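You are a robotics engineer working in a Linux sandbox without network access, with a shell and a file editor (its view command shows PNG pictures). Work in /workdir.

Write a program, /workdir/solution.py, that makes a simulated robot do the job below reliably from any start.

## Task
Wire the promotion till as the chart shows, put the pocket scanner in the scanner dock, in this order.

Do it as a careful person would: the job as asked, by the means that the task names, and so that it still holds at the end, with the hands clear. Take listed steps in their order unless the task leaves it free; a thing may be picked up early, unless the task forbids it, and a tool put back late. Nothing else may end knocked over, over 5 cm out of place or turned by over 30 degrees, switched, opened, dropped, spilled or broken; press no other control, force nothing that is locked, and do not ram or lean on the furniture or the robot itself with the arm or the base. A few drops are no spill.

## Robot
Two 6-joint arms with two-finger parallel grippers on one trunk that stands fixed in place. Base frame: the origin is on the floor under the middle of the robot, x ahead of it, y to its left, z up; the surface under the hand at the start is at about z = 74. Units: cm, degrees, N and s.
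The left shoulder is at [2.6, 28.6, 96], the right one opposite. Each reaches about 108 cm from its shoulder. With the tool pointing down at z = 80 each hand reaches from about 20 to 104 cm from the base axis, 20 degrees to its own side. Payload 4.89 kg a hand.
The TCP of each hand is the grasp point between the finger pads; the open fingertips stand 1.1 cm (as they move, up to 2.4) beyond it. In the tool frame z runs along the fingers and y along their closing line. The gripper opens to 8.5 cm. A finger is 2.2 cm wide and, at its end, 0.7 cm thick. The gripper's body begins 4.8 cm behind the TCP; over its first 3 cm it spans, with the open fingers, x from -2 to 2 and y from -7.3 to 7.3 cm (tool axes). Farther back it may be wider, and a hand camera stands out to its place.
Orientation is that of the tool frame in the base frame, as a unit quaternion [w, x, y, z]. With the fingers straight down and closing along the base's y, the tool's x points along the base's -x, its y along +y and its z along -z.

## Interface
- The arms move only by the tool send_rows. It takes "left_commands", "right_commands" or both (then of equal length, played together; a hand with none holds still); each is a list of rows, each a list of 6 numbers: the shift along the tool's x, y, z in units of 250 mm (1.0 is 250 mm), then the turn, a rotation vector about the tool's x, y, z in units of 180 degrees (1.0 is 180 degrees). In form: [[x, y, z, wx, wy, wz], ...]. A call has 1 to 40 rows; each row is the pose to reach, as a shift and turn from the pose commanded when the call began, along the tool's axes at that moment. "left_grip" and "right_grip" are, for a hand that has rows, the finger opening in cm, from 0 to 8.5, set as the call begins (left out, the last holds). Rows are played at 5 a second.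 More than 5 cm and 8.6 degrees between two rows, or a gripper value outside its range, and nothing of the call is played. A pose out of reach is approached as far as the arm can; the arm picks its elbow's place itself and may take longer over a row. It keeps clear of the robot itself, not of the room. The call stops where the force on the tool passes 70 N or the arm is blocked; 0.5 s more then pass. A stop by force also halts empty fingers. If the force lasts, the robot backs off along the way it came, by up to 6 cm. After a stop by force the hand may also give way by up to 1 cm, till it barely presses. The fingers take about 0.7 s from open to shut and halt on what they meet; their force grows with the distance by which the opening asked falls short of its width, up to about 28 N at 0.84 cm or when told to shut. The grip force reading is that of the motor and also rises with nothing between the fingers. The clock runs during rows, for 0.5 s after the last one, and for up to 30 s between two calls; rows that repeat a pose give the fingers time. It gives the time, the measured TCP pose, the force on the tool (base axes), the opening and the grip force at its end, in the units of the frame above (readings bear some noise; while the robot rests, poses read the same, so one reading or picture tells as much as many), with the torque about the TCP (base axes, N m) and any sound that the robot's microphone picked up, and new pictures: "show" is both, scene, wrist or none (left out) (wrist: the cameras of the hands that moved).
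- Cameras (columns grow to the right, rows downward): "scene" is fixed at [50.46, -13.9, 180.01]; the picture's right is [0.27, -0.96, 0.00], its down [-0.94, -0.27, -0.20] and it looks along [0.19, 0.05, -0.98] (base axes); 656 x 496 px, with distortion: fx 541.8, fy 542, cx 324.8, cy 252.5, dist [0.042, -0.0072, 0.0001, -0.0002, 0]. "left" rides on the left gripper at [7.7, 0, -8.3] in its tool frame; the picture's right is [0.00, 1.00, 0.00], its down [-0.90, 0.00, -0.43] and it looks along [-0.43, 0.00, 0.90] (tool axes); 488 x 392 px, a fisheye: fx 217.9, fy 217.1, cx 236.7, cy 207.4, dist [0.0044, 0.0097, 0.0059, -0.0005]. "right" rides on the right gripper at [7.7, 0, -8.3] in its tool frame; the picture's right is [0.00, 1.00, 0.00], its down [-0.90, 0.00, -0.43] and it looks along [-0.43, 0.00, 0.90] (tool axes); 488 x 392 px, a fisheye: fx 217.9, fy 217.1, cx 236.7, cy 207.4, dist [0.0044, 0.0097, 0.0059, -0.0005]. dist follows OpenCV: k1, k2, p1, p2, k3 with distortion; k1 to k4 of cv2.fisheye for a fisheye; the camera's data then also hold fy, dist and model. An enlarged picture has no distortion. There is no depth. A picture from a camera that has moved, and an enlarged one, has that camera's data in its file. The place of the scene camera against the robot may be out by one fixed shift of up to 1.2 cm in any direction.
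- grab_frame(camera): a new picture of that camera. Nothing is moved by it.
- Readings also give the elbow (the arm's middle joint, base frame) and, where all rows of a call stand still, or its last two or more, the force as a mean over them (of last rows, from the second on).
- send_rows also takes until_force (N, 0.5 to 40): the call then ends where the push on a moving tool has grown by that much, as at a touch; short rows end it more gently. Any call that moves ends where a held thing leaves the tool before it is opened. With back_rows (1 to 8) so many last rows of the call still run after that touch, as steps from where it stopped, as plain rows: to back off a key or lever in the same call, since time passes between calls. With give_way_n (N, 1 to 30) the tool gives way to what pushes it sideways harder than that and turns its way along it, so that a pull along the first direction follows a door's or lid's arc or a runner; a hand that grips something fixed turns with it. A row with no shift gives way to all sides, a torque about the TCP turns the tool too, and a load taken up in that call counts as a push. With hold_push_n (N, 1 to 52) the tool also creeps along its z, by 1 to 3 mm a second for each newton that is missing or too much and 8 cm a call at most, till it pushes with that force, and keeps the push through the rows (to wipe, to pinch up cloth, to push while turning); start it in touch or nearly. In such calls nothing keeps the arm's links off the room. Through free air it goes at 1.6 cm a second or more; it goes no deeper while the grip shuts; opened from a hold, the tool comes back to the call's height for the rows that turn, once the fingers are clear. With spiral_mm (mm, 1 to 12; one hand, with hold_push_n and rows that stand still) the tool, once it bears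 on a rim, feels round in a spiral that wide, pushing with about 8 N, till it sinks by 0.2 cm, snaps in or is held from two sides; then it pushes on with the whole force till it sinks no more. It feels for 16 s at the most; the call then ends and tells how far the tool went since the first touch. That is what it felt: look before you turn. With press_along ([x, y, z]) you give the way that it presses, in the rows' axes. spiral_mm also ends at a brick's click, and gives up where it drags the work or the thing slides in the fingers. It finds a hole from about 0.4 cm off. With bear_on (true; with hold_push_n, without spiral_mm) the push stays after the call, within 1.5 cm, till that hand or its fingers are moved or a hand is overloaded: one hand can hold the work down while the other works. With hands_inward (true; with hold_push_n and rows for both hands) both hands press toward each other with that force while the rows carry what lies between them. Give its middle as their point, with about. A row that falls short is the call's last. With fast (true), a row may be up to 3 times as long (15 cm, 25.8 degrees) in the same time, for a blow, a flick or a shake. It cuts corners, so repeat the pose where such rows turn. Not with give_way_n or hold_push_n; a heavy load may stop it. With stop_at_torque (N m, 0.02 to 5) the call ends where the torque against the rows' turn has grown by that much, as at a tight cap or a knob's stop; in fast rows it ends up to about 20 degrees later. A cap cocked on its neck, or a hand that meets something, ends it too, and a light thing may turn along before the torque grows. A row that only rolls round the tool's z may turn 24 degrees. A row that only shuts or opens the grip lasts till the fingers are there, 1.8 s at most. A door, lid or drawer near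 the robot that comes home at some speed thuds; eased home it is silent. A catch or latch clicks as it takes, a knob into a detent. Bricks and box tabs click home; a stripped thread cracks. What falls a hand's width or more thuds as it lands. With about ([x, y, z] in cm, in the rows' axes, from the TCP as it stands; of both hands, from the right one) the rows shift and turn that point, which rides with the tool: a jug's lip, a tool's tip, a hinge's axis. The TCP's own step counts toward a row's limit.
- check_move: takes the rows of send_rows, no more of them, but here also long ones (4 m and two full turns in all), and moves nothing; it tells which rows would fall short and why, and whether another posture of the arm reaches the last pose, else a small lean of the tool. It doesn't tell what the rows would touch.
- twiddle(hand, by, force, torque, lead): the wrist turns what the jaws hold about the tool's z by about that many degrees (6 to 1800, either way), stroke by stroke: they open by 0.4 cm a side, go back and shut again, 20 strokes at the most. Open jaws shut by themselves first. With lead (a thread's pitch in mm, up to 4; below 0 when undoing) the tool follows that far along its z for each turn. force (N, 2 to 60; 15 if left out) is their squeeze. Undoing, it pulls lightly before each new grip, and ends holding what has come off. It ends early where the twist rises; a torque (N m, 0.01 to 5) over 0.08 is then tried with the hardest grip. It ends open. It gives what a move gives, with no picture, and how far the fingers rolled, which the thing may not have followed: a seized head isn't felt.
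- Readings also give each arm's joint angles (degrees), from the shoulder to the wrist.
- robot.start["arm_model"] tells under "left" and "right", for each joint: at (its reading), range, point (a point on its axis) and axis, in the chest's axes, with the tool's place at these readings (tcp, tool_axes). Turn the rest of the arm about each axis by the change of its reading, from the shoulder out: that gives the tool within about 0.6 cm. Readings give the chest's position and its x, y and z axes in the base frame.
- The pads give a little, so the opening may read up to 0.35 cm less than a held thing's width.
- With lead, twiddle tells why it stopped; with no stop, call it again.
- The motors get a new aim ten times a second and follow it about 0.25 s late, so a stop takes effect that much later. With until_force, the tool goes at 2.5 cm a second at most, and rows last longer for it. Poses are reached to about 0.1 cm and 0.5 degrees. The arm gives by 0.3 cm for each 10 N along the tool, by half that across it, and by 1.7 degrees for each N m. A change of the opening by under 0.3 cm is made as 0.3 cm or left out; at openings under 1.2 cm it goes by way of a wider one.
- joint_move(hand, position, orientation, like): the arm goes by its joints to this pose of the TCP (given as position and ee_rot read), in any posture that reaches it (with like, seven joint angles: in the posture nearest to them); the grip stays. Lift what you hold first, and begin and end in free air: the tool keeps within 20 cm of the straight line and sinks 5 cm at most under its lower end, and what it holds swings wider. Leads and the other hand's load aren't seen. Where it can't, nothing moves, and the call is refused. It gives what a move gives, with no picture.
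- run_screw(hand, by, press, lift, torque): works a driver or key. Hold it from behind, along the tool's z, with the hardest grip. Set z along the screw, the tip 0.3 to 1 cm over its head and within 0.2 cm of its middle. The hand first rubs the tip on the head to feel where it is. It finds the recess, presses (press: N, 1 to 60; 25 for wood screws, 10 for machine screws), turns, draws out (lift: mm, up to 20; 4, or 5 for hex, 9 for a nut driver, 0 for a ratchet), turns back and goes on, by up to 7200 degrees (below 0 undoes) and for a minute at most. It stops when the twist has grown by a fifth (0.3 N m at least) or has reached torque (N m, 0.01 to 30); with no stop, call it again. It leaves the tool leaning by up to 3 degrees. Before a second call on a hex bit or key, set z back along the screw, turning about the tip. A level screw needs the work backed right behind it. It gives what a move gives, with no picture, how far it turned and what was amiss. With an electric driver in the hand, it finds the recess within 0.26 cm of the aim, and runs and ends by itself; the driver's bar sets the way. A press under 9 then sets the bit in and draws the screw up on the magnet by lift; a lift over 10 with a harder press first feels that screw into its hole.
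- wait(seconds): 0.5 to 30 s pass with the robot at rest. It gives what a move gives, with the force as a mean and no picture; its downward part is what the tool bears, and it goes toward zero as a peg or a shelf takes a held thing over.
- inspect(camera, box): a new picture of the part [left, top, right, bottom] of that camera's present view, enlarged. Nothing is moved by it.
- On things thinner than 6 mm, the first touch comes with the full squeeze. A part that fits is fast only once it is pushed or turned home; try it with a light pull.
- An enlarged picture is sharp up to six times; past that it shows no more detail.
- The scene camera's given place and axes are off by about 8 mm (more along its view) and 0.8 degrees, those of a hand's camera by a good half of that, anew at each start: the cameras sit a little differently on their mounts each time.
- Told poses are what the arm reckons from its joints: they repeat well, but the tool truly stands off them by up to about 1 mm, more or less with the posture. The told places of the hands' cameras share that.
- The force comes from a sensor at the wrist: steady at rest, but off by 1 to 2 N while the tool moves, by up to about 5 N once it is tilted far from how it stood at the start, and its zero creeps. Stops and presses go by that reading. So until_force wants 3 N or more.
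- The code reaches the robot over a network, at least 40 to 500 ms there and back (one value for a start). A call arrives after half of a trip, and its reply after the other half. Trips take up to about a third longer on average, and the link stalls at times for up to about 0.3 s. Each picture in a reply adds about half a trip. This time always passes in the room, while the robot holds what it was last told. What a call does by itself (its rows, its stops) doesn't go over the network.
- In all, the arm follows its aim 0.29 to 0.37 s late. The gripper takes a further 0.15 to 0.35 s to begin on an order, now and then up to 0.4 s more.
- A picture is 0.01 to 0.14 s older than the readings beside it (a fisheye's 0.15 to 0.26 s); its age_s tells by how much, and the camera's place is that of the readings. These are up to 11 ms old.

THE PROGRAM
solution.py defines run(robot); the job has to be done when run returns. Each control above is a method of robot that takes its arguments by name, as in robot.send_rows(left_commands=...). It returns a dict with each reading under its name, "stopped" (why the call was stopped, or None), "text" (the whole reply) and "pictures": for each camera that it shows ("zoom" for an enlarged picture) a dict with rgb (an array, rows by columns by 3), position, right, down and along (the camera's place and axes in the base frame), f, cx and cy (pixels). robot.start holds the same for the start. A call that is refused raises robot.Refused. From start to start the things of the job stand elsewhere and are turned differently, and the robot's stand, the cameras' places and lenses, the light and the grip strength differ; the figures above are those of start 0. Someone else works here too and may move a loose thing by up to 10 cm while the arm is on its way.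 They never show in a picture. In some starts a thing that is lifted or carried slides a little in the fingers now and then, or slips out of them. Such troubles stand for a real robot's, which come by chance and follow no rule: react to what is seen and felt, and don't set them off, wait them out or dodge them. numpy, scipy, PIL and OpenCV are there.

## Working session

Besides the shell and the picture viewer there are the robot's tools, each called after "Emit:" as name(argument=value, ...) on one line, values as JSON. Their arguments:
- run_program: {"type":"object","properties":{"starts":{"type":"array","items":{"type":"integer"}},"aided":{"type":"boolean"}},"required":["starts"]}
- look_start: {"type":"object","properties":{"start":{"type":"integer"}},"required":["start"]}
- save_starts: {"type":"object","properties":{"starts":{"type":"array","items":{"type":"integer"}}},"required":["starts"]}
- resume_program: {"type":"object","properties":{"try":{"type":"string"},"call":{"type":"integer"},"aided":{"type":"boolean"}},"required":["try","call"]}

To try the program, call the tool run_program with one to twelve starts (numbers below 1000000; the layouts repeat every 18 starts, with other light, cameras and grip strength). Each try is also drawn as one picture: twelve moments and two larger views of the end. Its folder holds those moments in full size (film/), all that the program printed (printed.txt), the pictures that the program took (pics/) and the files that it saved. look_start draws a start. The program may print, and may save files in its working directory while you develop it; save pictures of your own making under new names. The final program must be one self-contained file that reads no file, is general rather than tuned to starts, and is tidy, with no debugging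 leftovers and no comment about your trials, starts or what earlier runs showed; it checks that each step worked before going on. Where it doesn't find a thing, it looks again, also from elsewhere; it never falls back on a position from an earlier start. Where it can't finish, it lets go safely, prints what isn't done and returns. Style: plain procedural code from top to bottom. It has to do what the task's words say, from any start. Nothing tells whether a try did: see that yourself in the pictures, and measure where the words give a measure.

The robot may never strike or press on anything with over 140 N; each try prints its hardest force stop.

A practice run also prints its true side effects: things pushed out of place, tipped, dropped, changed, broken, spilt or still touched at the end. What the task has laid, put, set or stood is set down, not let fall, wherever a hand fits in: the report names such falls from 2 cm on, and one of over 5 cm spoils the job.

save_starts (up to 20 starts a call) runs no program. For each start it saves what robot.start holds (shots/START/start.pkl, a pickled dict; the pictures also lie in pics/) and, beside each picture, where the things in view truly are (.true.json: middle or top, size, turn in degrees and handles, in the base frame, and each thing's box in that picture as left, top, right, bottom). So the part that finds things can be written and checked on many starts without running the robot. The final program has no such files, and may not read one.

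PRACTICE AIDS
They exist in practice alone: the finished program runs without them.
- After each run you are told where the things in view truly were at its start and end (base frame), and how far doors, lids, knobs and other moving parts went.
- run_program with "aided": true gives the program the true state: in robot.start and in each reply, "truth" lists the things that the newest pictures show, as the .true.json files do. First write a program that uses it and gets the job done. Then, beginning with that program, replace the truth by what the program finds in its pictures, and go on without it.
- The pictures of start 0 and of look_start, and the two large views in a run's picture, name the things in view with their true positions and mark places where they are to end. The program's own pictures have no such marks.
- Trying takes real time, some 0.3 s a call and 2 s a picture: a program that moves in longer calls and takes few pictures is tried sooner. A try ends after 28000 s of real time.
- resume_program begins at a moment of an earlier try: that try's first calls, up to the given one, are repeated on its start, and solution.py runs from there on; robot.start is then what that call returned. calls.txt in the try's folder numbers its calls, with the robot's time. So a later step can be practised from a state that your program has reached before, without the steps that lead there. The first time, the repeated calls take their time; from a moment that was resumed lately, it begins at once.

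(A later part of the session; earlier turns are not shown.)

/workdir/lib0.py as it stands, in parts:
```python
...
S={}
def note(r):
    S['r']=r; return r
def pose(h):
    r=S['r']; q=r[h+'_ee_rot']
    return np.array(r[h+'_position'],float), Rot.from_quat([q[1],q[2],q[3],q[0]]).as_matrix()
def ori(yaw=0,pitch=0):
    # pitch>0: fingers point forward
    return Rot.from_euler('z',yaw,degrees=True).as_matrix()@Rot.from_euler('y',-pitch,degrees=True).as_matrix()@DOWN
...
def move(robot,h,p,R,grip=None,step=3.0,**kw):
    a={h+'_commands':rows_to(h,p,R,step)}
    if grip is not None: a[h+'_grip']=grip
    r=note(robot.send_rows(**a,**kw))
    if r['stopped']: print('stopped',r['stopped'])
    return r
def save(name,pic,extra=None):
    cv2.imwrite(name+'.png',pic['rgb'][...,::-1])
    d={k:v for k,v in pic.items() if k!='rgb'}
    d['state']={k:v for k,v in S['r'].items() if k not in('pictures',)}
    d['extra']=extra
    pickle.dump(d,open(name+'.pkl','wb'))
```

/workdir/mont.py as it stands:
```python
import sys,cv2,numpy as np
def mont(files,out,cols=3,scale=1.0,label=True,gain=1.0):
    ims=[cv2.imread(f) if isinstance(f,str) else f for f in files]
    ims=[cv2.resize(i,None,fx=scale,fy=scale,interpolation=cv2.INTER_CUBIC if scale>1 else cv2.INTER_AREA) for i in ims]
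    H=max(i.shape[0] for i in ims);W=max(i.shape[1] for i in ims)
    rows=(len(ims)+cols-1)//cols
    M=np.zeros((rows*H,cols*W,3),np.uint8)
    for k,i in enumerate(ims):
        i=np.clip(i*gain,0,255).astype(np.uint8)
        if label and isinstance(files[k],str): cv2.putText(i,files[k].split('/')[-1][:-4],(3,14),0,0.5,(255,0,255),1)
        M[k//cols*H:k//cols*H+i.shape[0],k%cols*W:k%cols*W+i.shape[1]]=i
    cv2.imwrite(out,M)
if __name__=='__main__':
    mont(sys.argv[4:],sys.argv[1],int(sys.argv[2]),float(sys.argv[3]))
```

View /workdir/v/a.png

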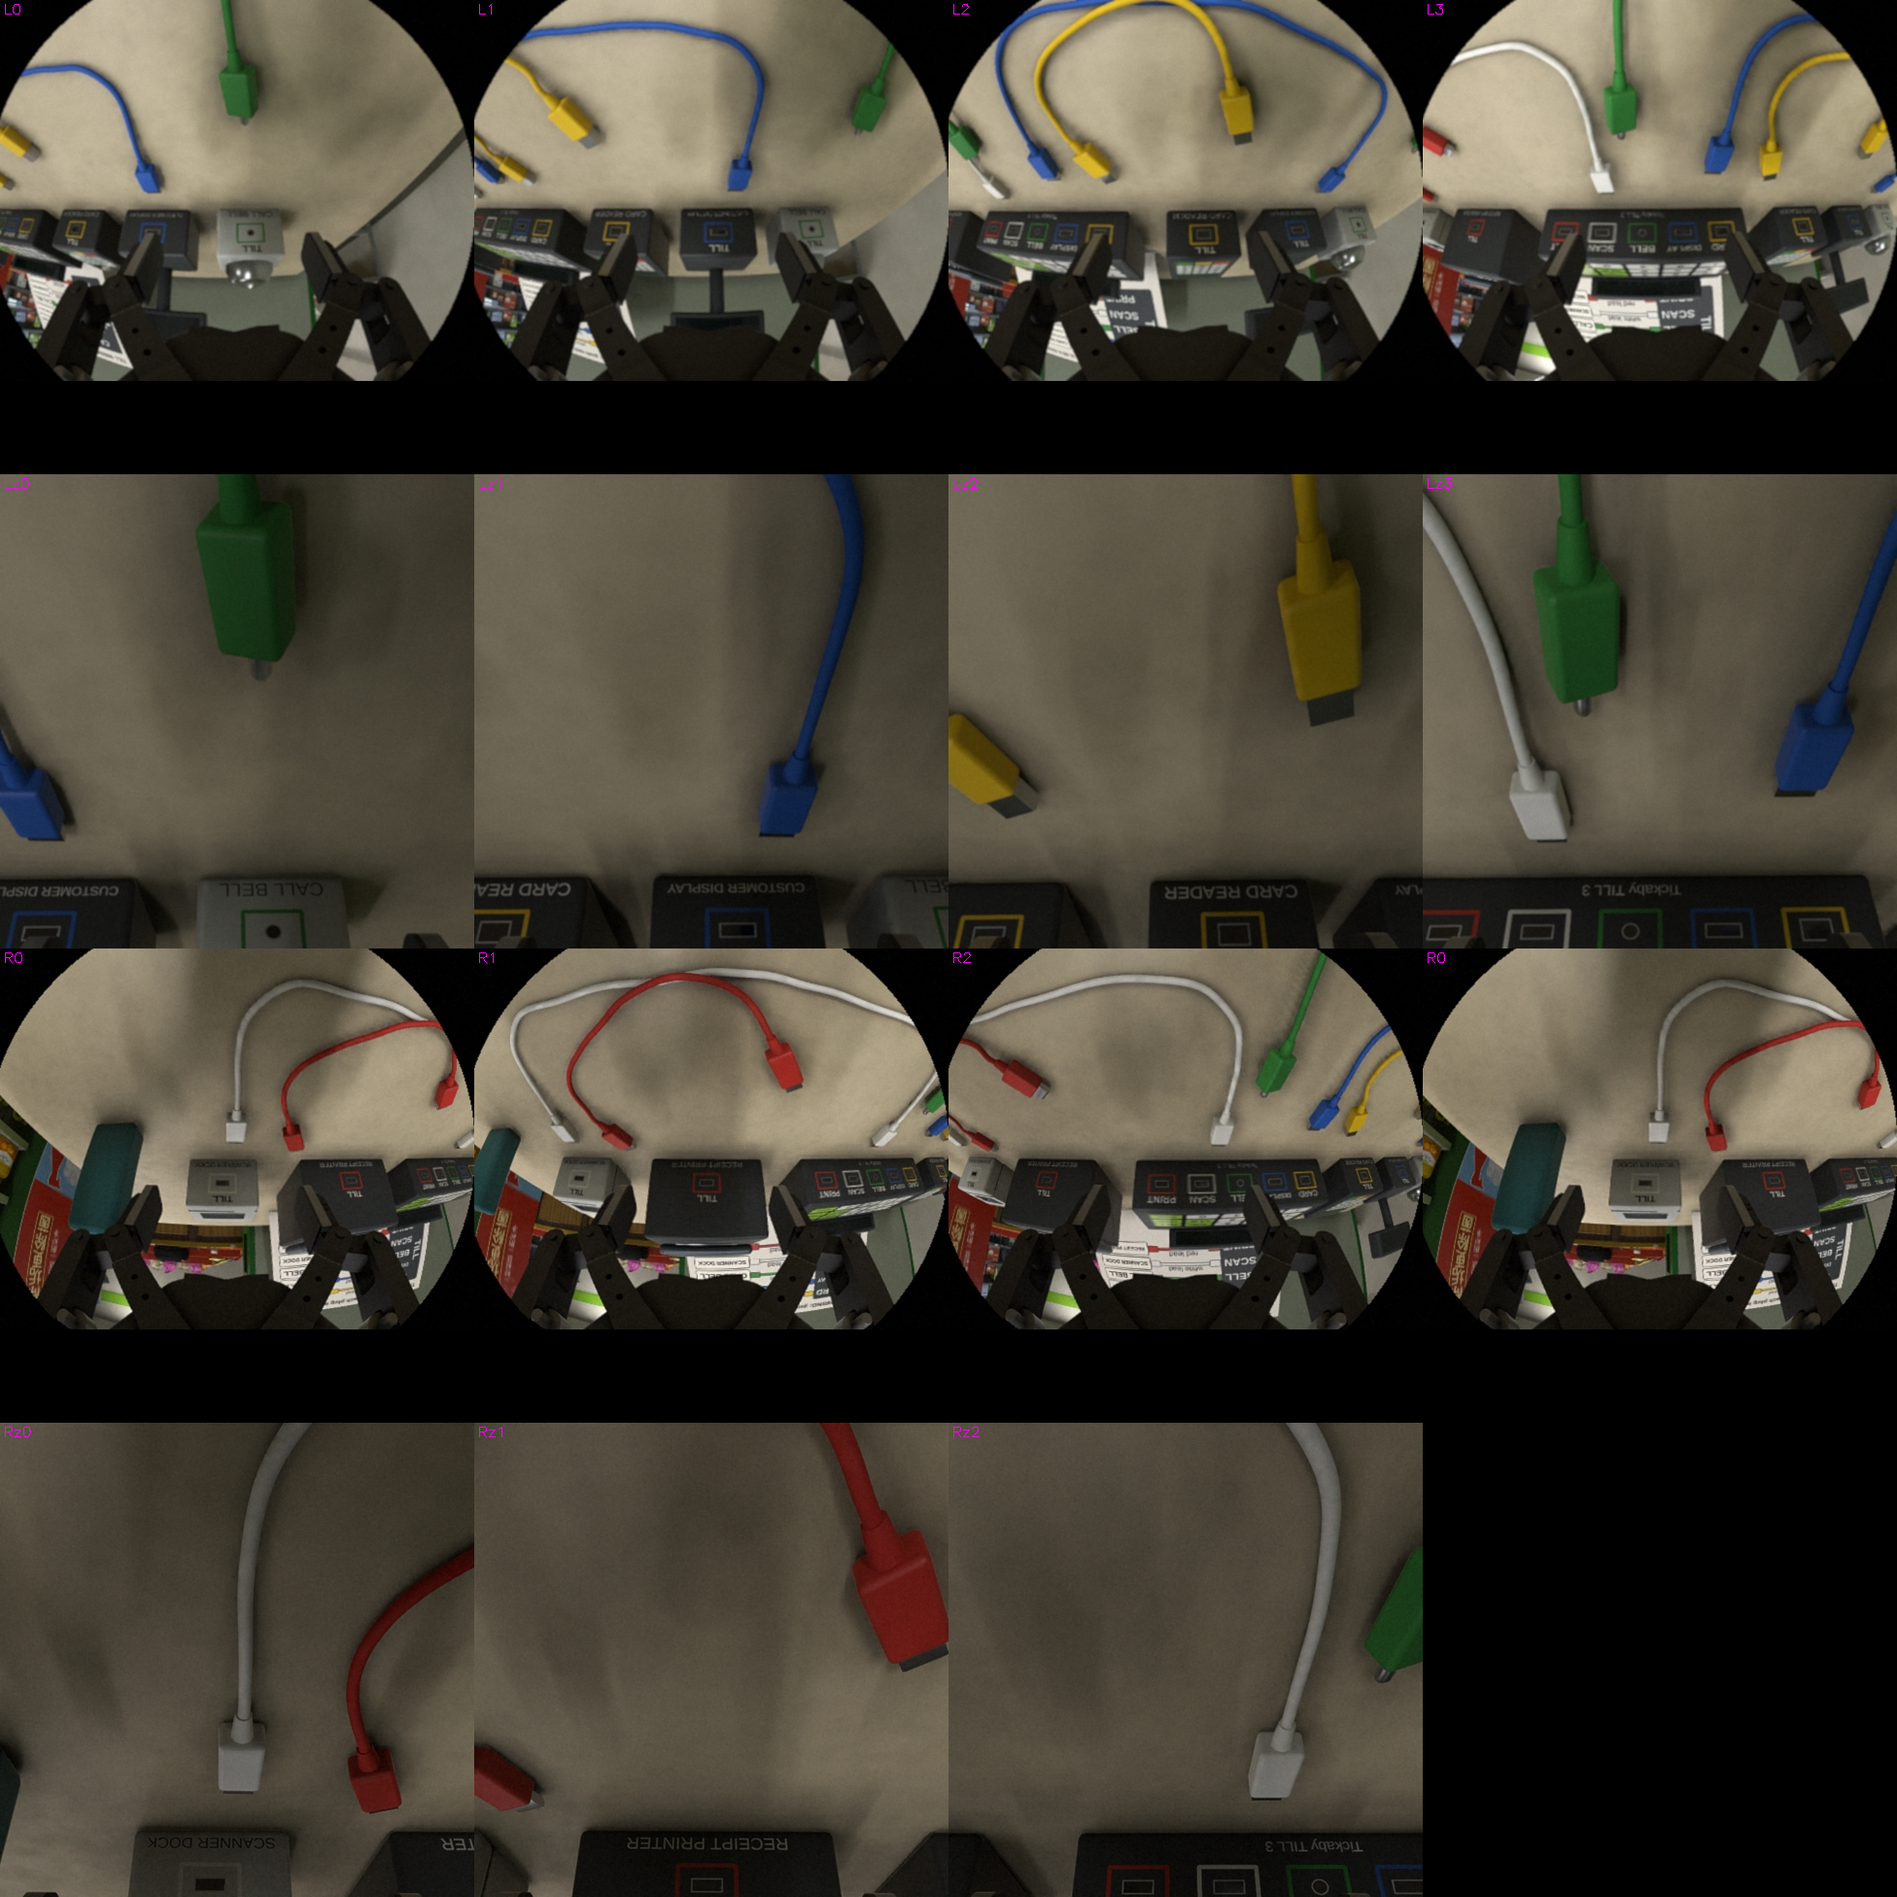

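```bash
cd /workdir; cat >> lib0.py <<'EOF'
def camR(pic): return np.array([pic['right'],pic['down'],pic['along']],float).T
def project(pic,P):
    P=np.asarray(P,float); q=(P-pic['position'])@camR(pic)
    f=pic['f']; fy=pic.get('fy',f)
    if pic.get('model')=='fisheye':
        r=np.hypot(q[...,0],q[...,1])+1e-12; t=np.arctan2(r,q[...,2]); k=pic['dist']
        s=t*(1+k[0]*t**2+k[1]*t**4+k[2]*t**6+k[3]*t**8)/r
        return np.stack([pic['cx']+f*q[...,0]*s,pic['cy']+fy*q[...,1]*s],-1)
    x=q[...,0]/q[...,2];y=q[...,1]/q[...,2]
    if pic.get('dist') is not None:
        k=pic['dist'];r2=x*x+y*y;s=1+k[0]*r2+k[1]*r2**2;x=x*s;y=y*s
    return np.stack([pic['cx']+f*x,pic['cy']+fy*y],-1)
def ray(pic,uv):
    uv=np.asarray(uv,float);f=pic['f']; fy=pic.get('fy',f)
    x=(uv[...,0]-pic['cx'])/f;y=(uv[...,1]-pic['cy'])/fy
    if pic.get('model')=='fisheye':
        r=np.hypot(x,y)+1e-12;t=r.copy();k=pic['dist']
        for _ in range(8): t=r/(1+k[0]*t**2+k[1]*t**4+k[2]*t**6+k[3]*t**8)
        d=np.stack([x/r*np.sin(t),y/r*np.sin(t),np.cos(t)],-1)
    else:
        d=np.stack([x,y,np.ones_like(x)],-1);d/=np.linalg.norm(d,axis=-1,keepdims=True)
    return d@camR(pic).T
def onz(pic,uv,z):
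    d=ray(pic,uv);return pic['position']+d*((z-pic['position'][2])/d[...,2])[...,None]
def load(name):
    d=pickle.load(open(name+'.pkl','rb'));d['rgb']=cv2.imread(name+'.png')[...,::-1].copy();return d
def zoom(robot,h,pic,P,half):
    c=project(pic,P); s=half/np.linalg.norm(np.array(P)-pic['position'])*pic['f']
    b=[int(max(0,c[0]-s)),int(max(0,c[1]-s)),int(min(488,c[0]+s)),int(min(392,c[1]+s))]
    return robot.inspect(camera=h,box=b)['pictures']['zoom']
EOF
python3 -c "
from lib0 import *
R='runs/003_start0/'
k=1952/1932
for n,(ox,oy),base,socks in [('L0',(0,0),(255,213),[(255,237)]),('L1',(488,0),(732,213),[(732,237)]),('L2',(976,0),(1226,215),[(1226,238)]),('L3',(1464,0),(1672,213),[(1594,237),(1632,237),(1672,237),(1714,237),(1753,236)]),('R0',(0,976),(226,1181),[(226,1204)]),('R1',(488,976),(720,1181),[(720,1205)])]:
    p=load(R+n); b=onz(p,np.array(base)*k-(ox,oy),74)
    for s in socks:
        d=ray(p,np.array(s)*k-(ox,oy)); print(n,b.round(1),(p['position']+d*(b[0]-p['position'][0])/d[0]).round(1))
    h='left' if n[0]=='L' else 'right'
    S['r']=p['state'];t,Rt=pose(h);print('   cam in tool',(Rt.T@(p['position']-t)).round(2),Rot.from_matrix(Rt.T@camR(p)).as_euler('xyz',degrees=True).round(2))
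print(p['state'].keys())
"
```

```text
L0 [80.8 44.2 74. ] [80.8 44.1 76.7]
   cam in tool [ 7.72  0.06 -8.29] [-2.534e+01 -5.000e-02  9.003e+01]
L1 [81.1 33.6 74. ] [81.1 33.5 76.7]
   cam in tool [ 7.7   0.09 -8.3 ] [-2.541e+01 -8.000e-02  9.006e+01]
L2 [81.1 22.8 74. ] [81.1 22.7 76.6]
   cam in tool [ 7.68  0.08 -8.28] [-2.542e+01 -2.000e-02  8.997e+01]
L3 [81.   2.9 74. ] [81.  -5.3 76.9]
L3 [81.   2.9 74. ] [81.  -1.1 76.8]
L3 [81.   2.9 74. ] [81.   2.9 76.7]
L3 [81.   2.9 74. ] [81.   7.1 76.7]
L3 [81.   2.9 74. ] [81.  11.2 76.7]
   cam in tool [ 7.69  0.09 -8.3 ] [-2.534e+01 -7.000e-02  9.003e+01]
R0 [ 81.3 -34.8  74. ] [ 81.3 -34.8  76.6]
   cam in tool [ 7.79 -0.08 -8.34] [-2.541e+01 -1.000e-02  9.003e+01]
R1 [ 81.3 -19.7  74. ] [ 81.3 -19.7  76.7]
   cam in tool [ 7.78 -0.09 -8.38] [-2.544e+01 -8.000e-02  8.996e+01]
dict_keys(['stopped', 'text', 'clock', 'left_position', 'left_ee_rot', 'left_ft_force', 'left_moment', 'left_finger_gap', 'left_finger_force', 'left_joint angles', 'left_elbow', 'right_position', 'right_ee_rot', 'right_ft_force', 'right_moment', 'right_finger_gap', 'right_finger_force', 'right_joint angles', 'right_elbow', "right joints allow a turn about the tool's z of", 'chest position', 'chest axes', 'truth'])
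```

```bash
cd /workdir; cat lib0.py > solution.py; cat >> solution.py <<'EOF'
def campose(target,dist,yaw,pitch,off=-8):
    R=ori(yaw,pitch); a=np.radians(25.4+off)
    d=R@np.array([-np.sin(a),0,np.cos(a)])
    return np.array(target)-d*dist-R@np.array([7.7,0,-8.3]),R
def run(robot):
    note(robot.start)
    move(robot,'right',[60,-45,105],ori())
    h='left'
    for n,y in [('bell',44.1),('disp',33.5),('card',22.7),('tc',11.2),('td',7.1),('tb',2.9),('ts',-1.1),('tp',-5.3),('prn',-19.7),('dock',-34.8)]:
        if n=='prn':
            move(robot,'left',[60,35,105],ori()); h='right'
        P=[81.1,y,76.65]
        for j,(yaw,pitch) in enumerate([(0,35),(20,20),(-20,20)] if n!='dock' else [(0,35),(-20,25)]):
            p,R=campose(P,17,yaw,pitch,-2)
            if j==0 and n=='prn': move(robot,h,p+[0,0,12],R)
            r=move(robot,h,p,R,grip=5 if n!='dock' else 4,show='wrist')
            save(f'{n}{j}',r['pictures'][h])
            save(f'{n}{j}z',zoom(robot,h,r['pictures'][h],P,3.0))
    move(robot,'right',[66,-30,100],ori())
    for t in robot.start['truth']:
        if 'plug' in t['name'] and t['centre'][1]>-20:
            h='left' if t['centre'][1]>1 else 'right'
            if h=='right' and pose('left')[0][2]<100: move(robot,'left',[60,35,105],ori())
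            n=t['name'][0]+str(int(t['centre'][1]))
            for j,(yaw,pitch) in enumerate([(0,-25),(70*(-1 if h=='left' else 1),10)]):
                p,R=campose(t['centre'],17,yaw,pitch,-5)
                r=move(robot,h,p+[0,0,1],R,show='wrist')
                save(f'{n}_{j}',r['pictures'][h])
                save(f'{n}_{j}z',zoom(robot,h,r['pictures'][h],t['centre'],3.5))
EOF
python3 -c "
exec(open('solution.py').read())
for a in [(0,35),(20,20)]: print(campose([81.1,0,76.65],17,*a,-2)[0])
for a in [(0,-25),(70,10)]: print(campose([72,0,74.6],17,*a,-5)[0])
"
```

```text
[77.68879728  0.         83.17533699]
[79.5907716  -0.54931421 83.83587576]
[76.8342201   0.         80.76872569]
[72.14423864  0.39629242 82.42591899]
```

```bash
cd /workdir; sed -i 's/p,R=campose(P,17,yaw,pitch,-2)/p,R=campose(P,17 if j==0 else 19.5,yaw,pitch+(0 if j==0 else 8),-2)/; s/\[(0,-25),(70\*/[(0,-5),(70*/; s/campose(t\[.centre.\],17,yaw,pitch,-5)/campose(t["centre"],19,yaw,pitch,-12)/' solution.py; python3 -c "
exec(open('solution.py').read())
print(campose([81.1,0,76.65],19.5,20,28,-2)[0])
for a in [(0,-5),(70,10)]: print(campose([72,0,74.6],19,*a,-12)[0])
"
```

```text
[76.82971839 -1.5542554  85.10211815]
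[76.17172897  0.         84.45665911]
[72.50567324  1.38932581 85.20052451]
```

Emit:
run_program(starts=[0], aided=true)

```text
start 0: the program ran to its end; ended at 127 s after 95 calls; force stops 0; side effects: none; picture: runs/004_start0/film.png
truly, at the start (base frame, cm): yellow lead middle [64.3, 16.2, 74.5]; yellow plug middle [72.2, 13.5, 74.6], turned -67.0 degrees; yellow plug middle [68.0, 23.5, 74.6], turned -70.0 degrees; blue lead middle [64.2, 22.3, 74.3]; blue plug middle [71.8, 8.9, 74.6], turned -91.0 degrees; blue plug middle [74.5, 34.9, 74.6], turned -93.0 degrees; green lead middle [56.8, 22.0, 70.5]; green plug middle [67.7, 2.3, 74.9], turned -95.0 degrees; green plug middle [66.5, 42.5, 74.9], turned -81.0 degrees; white lead middle [64.8, -16.7, 74.2]; white plug middle [74.7, 0.0, 74.6], turned -90.0 degrees; white plug middle [74.4, -33.3, 74.6], turned -91.0 degrees; red lead middle [66.4, -24.6, 74.4]; red plug middle [67.8, -14.9, 74.6], turned -55.0 degrees; red plug middle [75.9, -28.0, 74.6], turned -66.0 degrees; pocket scanner middle [75.3, -44.3, 79.0], turned 90.0 degrees
truly, at the end (base frame, cm): yellow lead middle [64.3, 16.2, 74.5]; yellow plug middle [72.2, 13.5, 74.6], turned -67.0 degrees; yellow plug middle [68.0, 23.5, 74.6], turned -70.0 degrees; blue lead middle [64.2, 22.3, 74.3]; blue plug middle [71.8, 8.9, 74.6], turned -91.0 degrees; blue plug middle [74.5, 34.9, 74.6], turned -93.0 degrees; green lead middle [56.8, 22.0, 70.5]; green plug middle [67.7, 2.3, 74.9], turned -95.0 degrees; green plug middle [66.5, 42.5, 74.9], turned -81.0 degrees; white lead middle [64.8, -16.7, 74.2]; white plug middle [74.7, 0.0, 74.6], turned -90.0 degrees; white plug middle [74.4, -33.3, 74.6],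 turned -91.0 degrees; red lead middle [66.4, -24.6, 74.4]; red plug middle [67.8, -14.9, 74.6], turned -55.0 degrees; red plug middle [75.9, -28.0, 74.6], turned -66.0 degrees; pocket scanner middle [75.3, -44.3, 79.0], turned 90.0 degrees
```

```bash
cd /workdir; ls runs; R=$(ls -d runs/*|tail -1); python3 -c "
from mont import *
R='$R/'
mont([R+n+'0z.png' for n in 'bell disp card tc td tb ts tp prn dock'.split()],'v/a.png',4,1,gain=2)
import glob
mont(sorted(glob.glob(R+'*_?z.png')),'v/b.png',4,0.8,gain=1.5)
"
```

```text
002_start13
003_start0
004_start0
```

View /workdir/v/a.png

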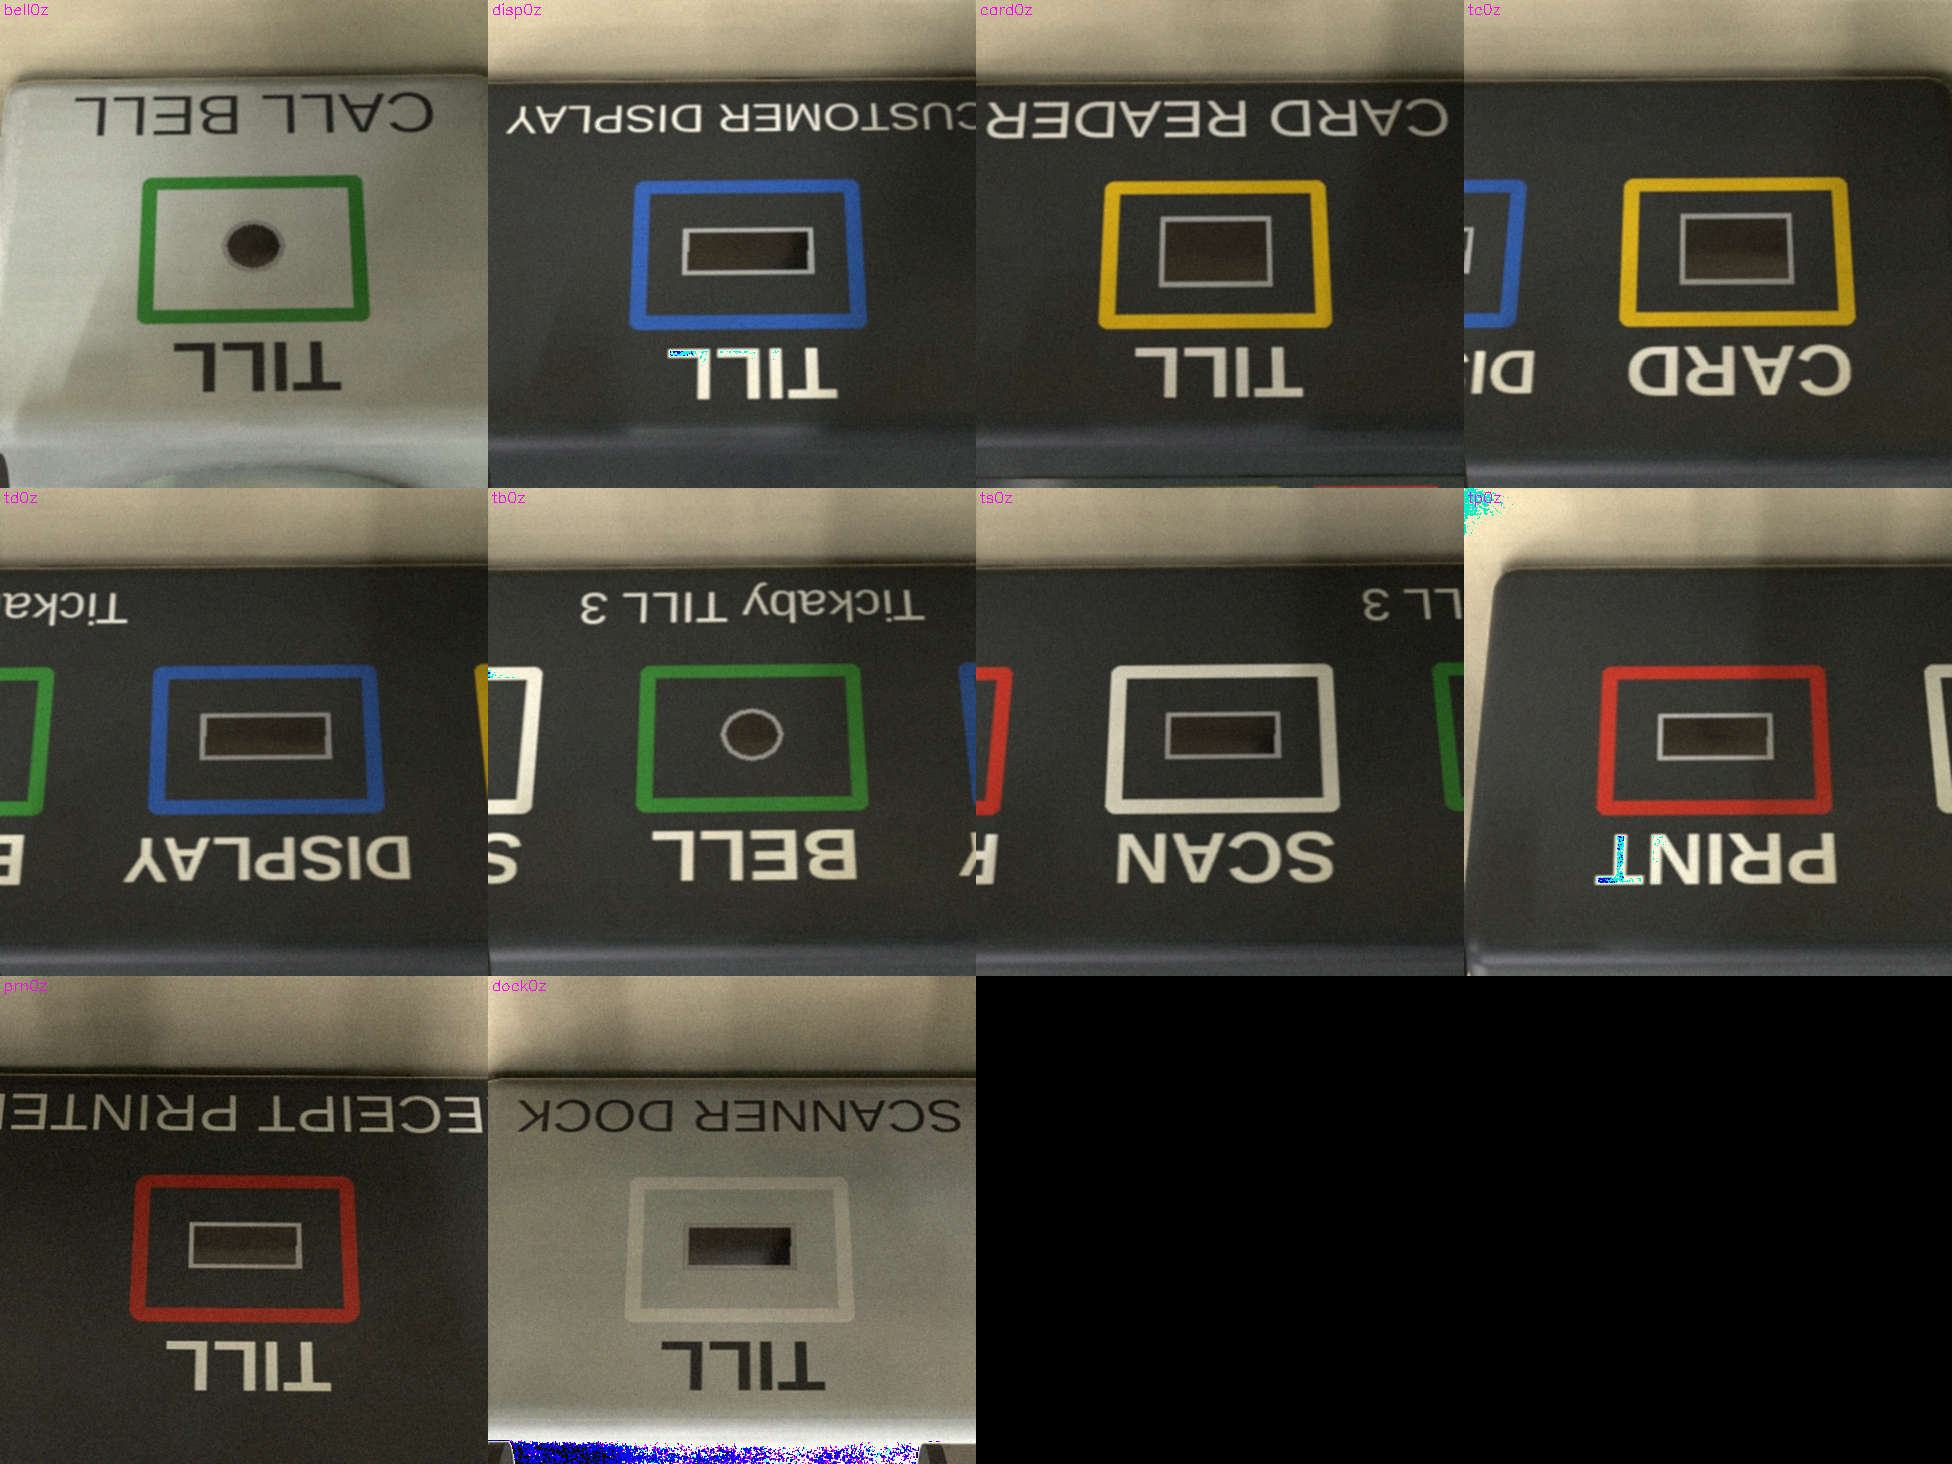

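View /workdir/v/b.png

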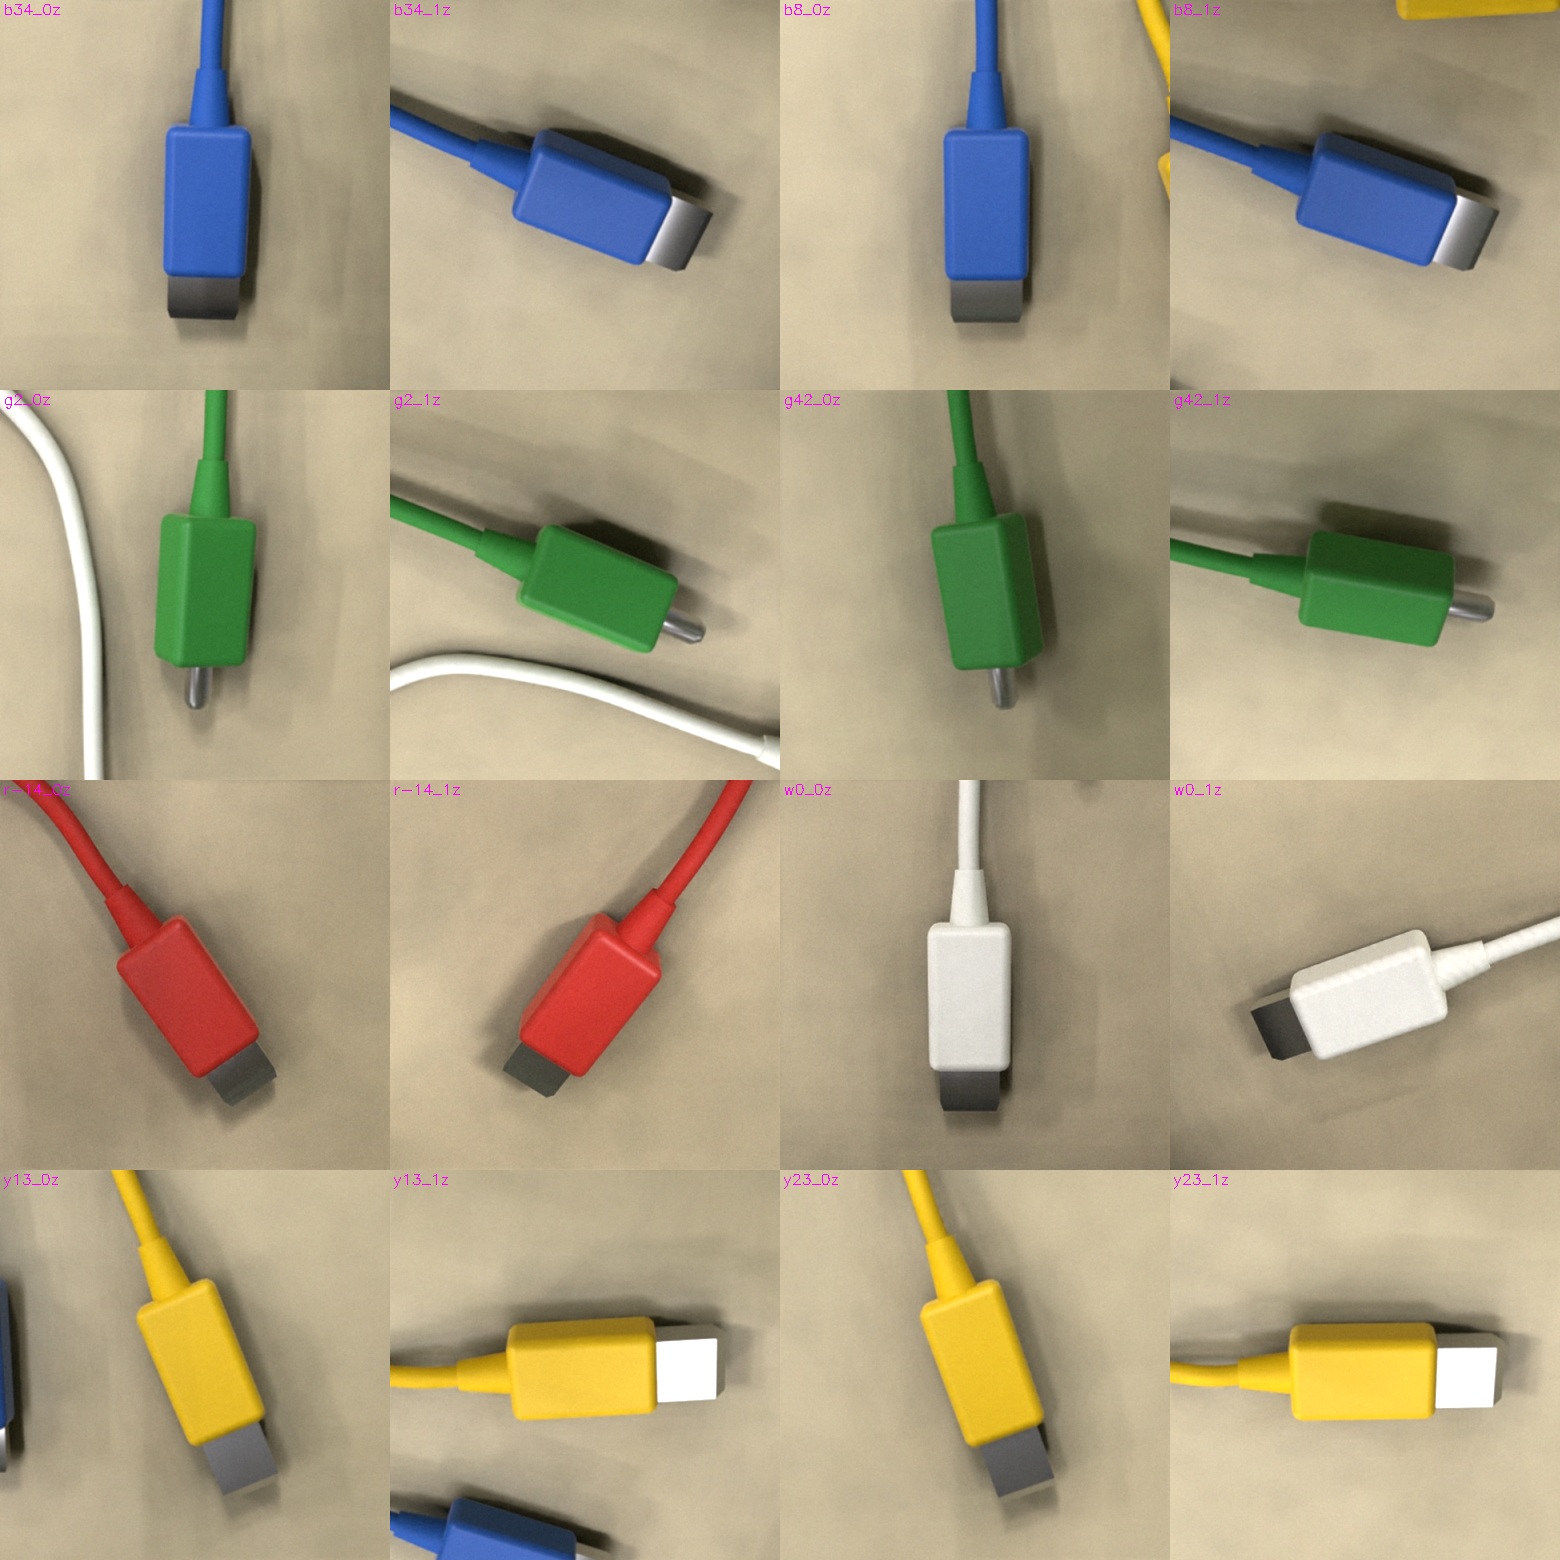

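```bash
cd /workdir; sed -i 's/np.clip(i\*gain/np.clip(i*float(gain)/' mont.py; cat > geo1.py <<'EOF'
from lib0 import *
from scipy.optimize import least_squares
from scipy.ndimage import map_coordinates, gaussian_filter1d
R='runs/004_start0/'
Y=dict(bell=44.1,disp=33.5,card=22.7,tc=11.2,td=7.1,tb=2.9,ts=-1.1,tp=-5.3,prn=-19.7,dock=-34.8)
def rect(pic,P,s=0.01,n=500):
    g=(np.arange(n)-n/2+.5)*s
    U,V=np.meshgrid(g,g)
    W=np.stack([P[0]+0*U,P[1]-U,P[2]-V],-1)
    uv=project(pic,W).astype(np.float32)
    return cv2.remap(pic['rgb'],uv[...,0],uv[...,1],cv2.INTER_LINEAR),W
ims=[]
OBS=[]
for n,y in Y.items():
    for j in range(3):
        try: pic=load(R+f'{n}{j}z')
        except: continue
        im,W=rect(pic,[81.1,y,76.65])
        f=cv2.GaussianBlur(im.astype(np.float32),(0,0),2)
        bg=cv2.medianBlur(im,101).astype(np.float32)
        d=np.linalg.norm(f-bg,axis=-1); d=np.minimum(d,np.percentile(d,90))
        T=np.zeros((250,310),np.float32); T[20:230,20:290]=1; T[40:210,40:270]=0
        m=cv2.matchTemplate(d,T,cv2.TM_CCOEFF_NORMED); _,sc,_,l=cv2.minMaxLoc(m)
        cx,cy=l[0]+155,l[1]+125
        lines={}
        # edges: outer and inner for each side
        for side,(ax,sg,half,other) in dict(l=(0,-1,125,95),r=(0,1,125,95),t=(1,-1,95,125),b=(1,1,95,125)).items():
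            pts=[[],[]]
            for t in np.arange(-other+25,other-24,10):
                s=np.arange(-24,25)
                if ax==0: prof=f[cy+t-4:cy+t+5][:,cx+sg*(half+s)].mean(0)
                else: prof=f[:,cx+t-4:cx+t+5][cy+sg*(half+s)].mean(1)
                c=prof[24]-(prof[0]+prof[-1])/2; g=np.gradient(prof@c)
                for k,gg in enumerate([g,-g]):
                    i=np.clip(np.argmax(gg),1,47); o=s[i]+.5*(gg[i-1]-gg[i+1])/(gg[i-1]-2*gg[i]+gg[i+1])
                    q=(cx+sg*(half+o),cy+t) if ax==0 else (cx+t,cy+sg*(half+o))
                    w=[81.1,y-(q[0]-249.5)*.01,76.65-(q[1]-249.5)*.01]
                    pts[k].append(project(pic,w))
            lines[side]=np.array(pts)
        OBS.append((n,j,{k:v for k,v in pic.items() if k!='rgb'},lines))
        if j==0: ims.append(im[...,::-1])
pickle.dump(OBS,open('obs.pkl','wb'))
from mont import mont
mont(ims,'v/a.png',5,0.7,gain=2)
names=list(Y)
def res(x,det=False):
    a,b,t=x[:3]; out=[]
    for n,j,pic,lines in OBS:
        c=x[3:9] if n not in('prn','dock') else x[9:15]
        p=dict(pic); Rc=camR(pic); p['position']=pic['position']+Rc@c[:3]; Rn=Rc@Rot.from_rotvec(c[3:],degrees=True).as_matrix()
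        p['right'],p['down'],p['along']=Rn.T; p['f']=pic['f']*(1+x[15])
        s=x[16+4*names.index(n):][:4]; nn=np.array([np.cos(s[3]),np.sin(s[3]),0]); uu=np.array([np.sin(s[3]),-np.cos(s[3]),0])
        o=[]
        for side,pts in lines.items():
            d=ray(p,pts); Wp=p['position']+d*(((s[:3]-p['position'])@nn)/(d@nn))[...,None]-s[:3]
            v={'l':-(Wp@uu)-a,'r':Wp@uu-a,'t':Wp[...,2]-b,'b':-Wp[...,2]-b}[side]
            v[0]+=t; o.append(v.ravel())
        o=np.concatenate(o); out.append(o)
        if det: print(n,j,np.sqrt((o**2).mean()).round(4),np.median(abs(o)).round(4))
    out.append(x[3:15]*0.002); out.append([x[15]*1000])
    return np.concatenate(out)
x=np.r_[1.35,1.05,.2,np.zeros(13),np.ravel([[81.1,y,76.65,0] for y in Y.values()])]
r=least_squares(res,x,loss='soft_l1',f_scale=0.01);x=r.x
res(x,True)
np.set_printoptions(suppress=True,precision=3)
print(x[:3],x[3:9],x[9:15],x[15]); s=x[16:].reshape(-1,4).copy(); s[:,3]*=57.3; print(s)
EOF
python3 geo1.py
```

```text
bell 0 0.0816 0.0407
bell 1 0.0672 0.0179
bell 2 0.0165 0.0142
disp 0 0.0699 0.0376
disp 1 0.0489 0.0172
disp 2 0.0585 0.0133
card 0 0.0702 0.0353
card 1 0.0735 0.0263
card 2 0.0323 0.0193
tc 0 0.0743 0.0357
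tc 1 0.036 0.0176
tc 2 0.0674 0.0183
td 0 0.0662 0.0371
td 1 0.0557 0.0227
td 2 0.0734 0.0203
tb 0 0.0689 0.0302
tb 1 0.0797 0.0298
tb 2 0.0271 0.0215
ts 0 0.0778 0.0323
ts 1 0.0662 0.0149
ts 2 0.0665 0.0112
tp 0 0.0651 0.0243
tp 1 0.0394 0.0188
tp 2 0.0604 0.0172
prn 0 0.0422 0.0343
prn 1 0.0217 0.0186
prn 2 0.0098 0.0062
dock 0 0.026 0.0202
dock 1 0.0197 0.0139
[0.979 0.756 0.129] [-0.357  0.004  5.627  0.041  0.931  1.227] [ 0.099  0.619  5.077  1.085 -0.057  1.319] 1.1287693310701923e-06
[[ 81.025  43.992  76.923  -1.903]
 [ 81.012  33.469  76.96   -2.315]
 [ 81.042  22.526  76.934  -2.252]
 [ 81.138  11.318  76.873  -2.165]
 [ 81.13    7.136  76.87   -1.785]
 [ 81.129   2.924  76.862  -2.747]
 [ 81.005  -1.223  76.928  -0.664]
 [ 81.172  -5.416  76.813  -2.261]
 [ 80.938 -19.636  77.641  -1.961]
 [ 81.032 -34.708  77.582  -5.519]]
```

View /workdir/v/a.png

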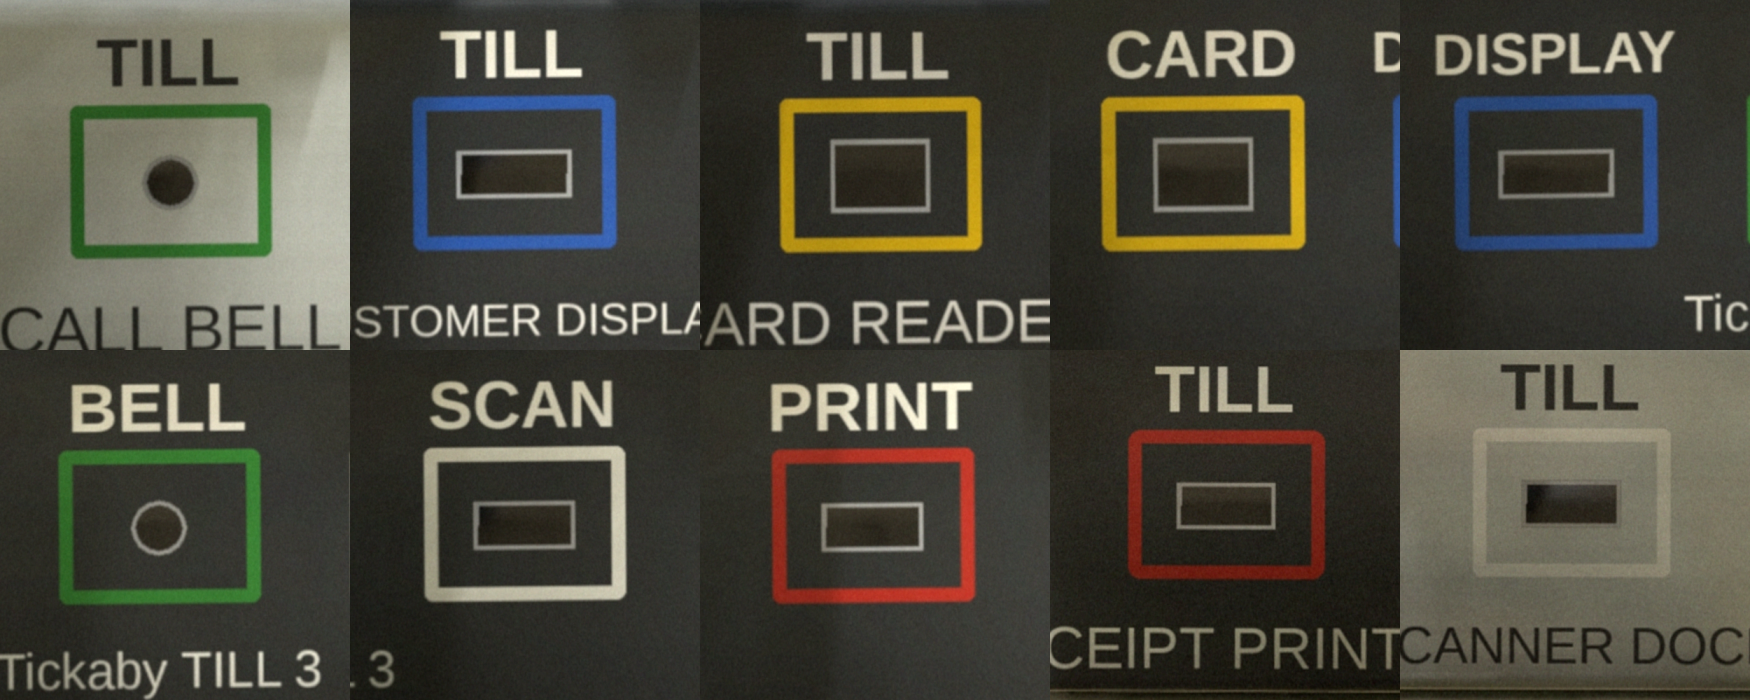

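```bash
cd /workdir; python3 - <<'EOF'
s=open('geo1.py').read()
s=s.replace("T=np.zeros((250,310),np.float32); T[20:230,20:290]=1; T[40:210,40:270]=0","T=np.zeros((250,320),np.float32); T[15:235,15:305]=1; T[35:215,35:285]=0")
s=s.replace("l[0]+155,l[1]+125","l[0]+160,l[1]+125").replace("l=(0,-1,125,95),r=(0,1,125,95),t=(1,-1,95,125),b=(1,1,95,125)","l=(0,-1,135,100),r=(0,1,135,100),t=(1,-1,100,135),b=(1,1,100,135)")
s=s.replace("o.append(v.ravel())","o.append(v.ravel()*17/np.linalg.norm(s[:3]-p['position']))").replace("1.35,1.05,.2","1.45,1.1,.2").replace("out.append(x[3:15]*0.002)","out.append(x[3:15]*0.02)")
open('geo1.py','w').write(s)
EOF
python3 geo1.py
```

```text
bell 0 0.0823 0.1011
bell 1 0.0061 0.0048
bell 2 0.0191 0.0162
disp 0 0.0032 0.0028
disp 1 0.0036 0.0027
disp 2 0.0044 0.0031
card 0 0.006 0.0023
card 1 0.0048 0.0029
card 2 0.005 0.0034
tc 0 0.0213 0.0045
tc 1 0.0119 0.0121
tc 2 0.0097 0.0087
td 0 0.0209 0.0208
td 1 0.0162 0.0115
td 2 0.0037 0.0025
tb 0 0.0158 0.0147
tb 1 0.0281 0.0352
tb 2 0.0058 0.0052
ts 0 0.0212 0.0218
ts 1 0.006 0.0054
ts 2 0.0125 0.0078
tp 0 0.005 0.0036
tp 1 0.0152 0.0142
tp 2 0.0237 0.023
prn 0 0.0038 0.0021
prn 1 0.0019 0.0015
prn 2 0.0047 0.0032
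dock 0 0.0067 0.003
dock 1 0.0059 0.0035
[1.474 1.116 0.205] [-0.173 -0.062 -0.458 -0.222  0.016  0.57 ] [ 0.261 -0.366 -0.811  0.106 -0.336  0.064] 4.373273730300192e-07
[[ 80.982  43.989  76.726  -0.262]
 [ 80.955  33.489  76.756  -0.05 ]
 [ 81.011  22.46   76.698  -0.097]
 [ 80.994  11.386  76.73    0.066]
 [ 80.945   7.183  76.756  -0.072]
 [ 81.036   2.956  76.675   0.005]
 [ 80.93   -1.245  76.737  -0.173]
 [ 81.026  -5.446  76.675  -0.185]
 [ 80.852 -19.566  76.606  -0.349]
 [ 80.928 -34.583  76.589  -0.553]]
```

```bash
cd /workdir; cat > geo2.py <<'EOF'
from lib0 import *
from mont import mont
R='runs/004_start0/'
def fix(pic,c):
    p=dict(pic); c=np.array(c);Rc=camR(pic); p['position']=pic['position']+Rc@c[:3]; Rn=Rc@Rot.from_rotvec(c[3:],degrees=True).as_matrix()
    p['right'],p['down'],p['along']=Rn.T; return p
CL=[-0.173,-0.062,-0.3,-0.222,0.016,0.57]; CR=[0.261,-0.366,-0.4,0.106,-0.336,0.064]
ims=[]
for n,c,yaw,C in [('y13',(72.2,13.5),23,CL),('b8',(71.8,8.9),-1,CL),('g2',(67.7,2.3),-5,CL),('w0',(74.7,0),0,CR)]:
  for j in (0,):
    pic=fix(load(R+n+f'_{j}z'),C)
    for z in (75.1,74.6):
        a=np.radians(yaw);U,V=np.meshgrid((np.arange(700)-350)*.01,(np.arange(300)-150)*.01)
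        W=np.stack([c[0]+U*np.cos(a)+V*np.sin(a),c[1]+U*np.sin(a)-V*np.cos(a),z+0*U],-1)
        uv=project(pic,W).astype(np.float32)
        im=cv2.remap(pic['rgb'],uv[...,0],uv[...,1],cv2.INTER_LINEAR)[...,::-1].copy()
        for k in range(0,700,10): cv2.line(im,(k,0),(k,60 if k%100==50 else 30 if k%50==0 else 12),(0,0,0),1)
        for k in range(0,300,10): cv2.line(im,(0,k),(30 if k%50==0 else 12,k),(0,0,0),1)
        ims.append(im)
mont(ims,'v/a.png',2,1,gain=1.4)
EOF
python3 geo2.py
```

```text
(no output)
```

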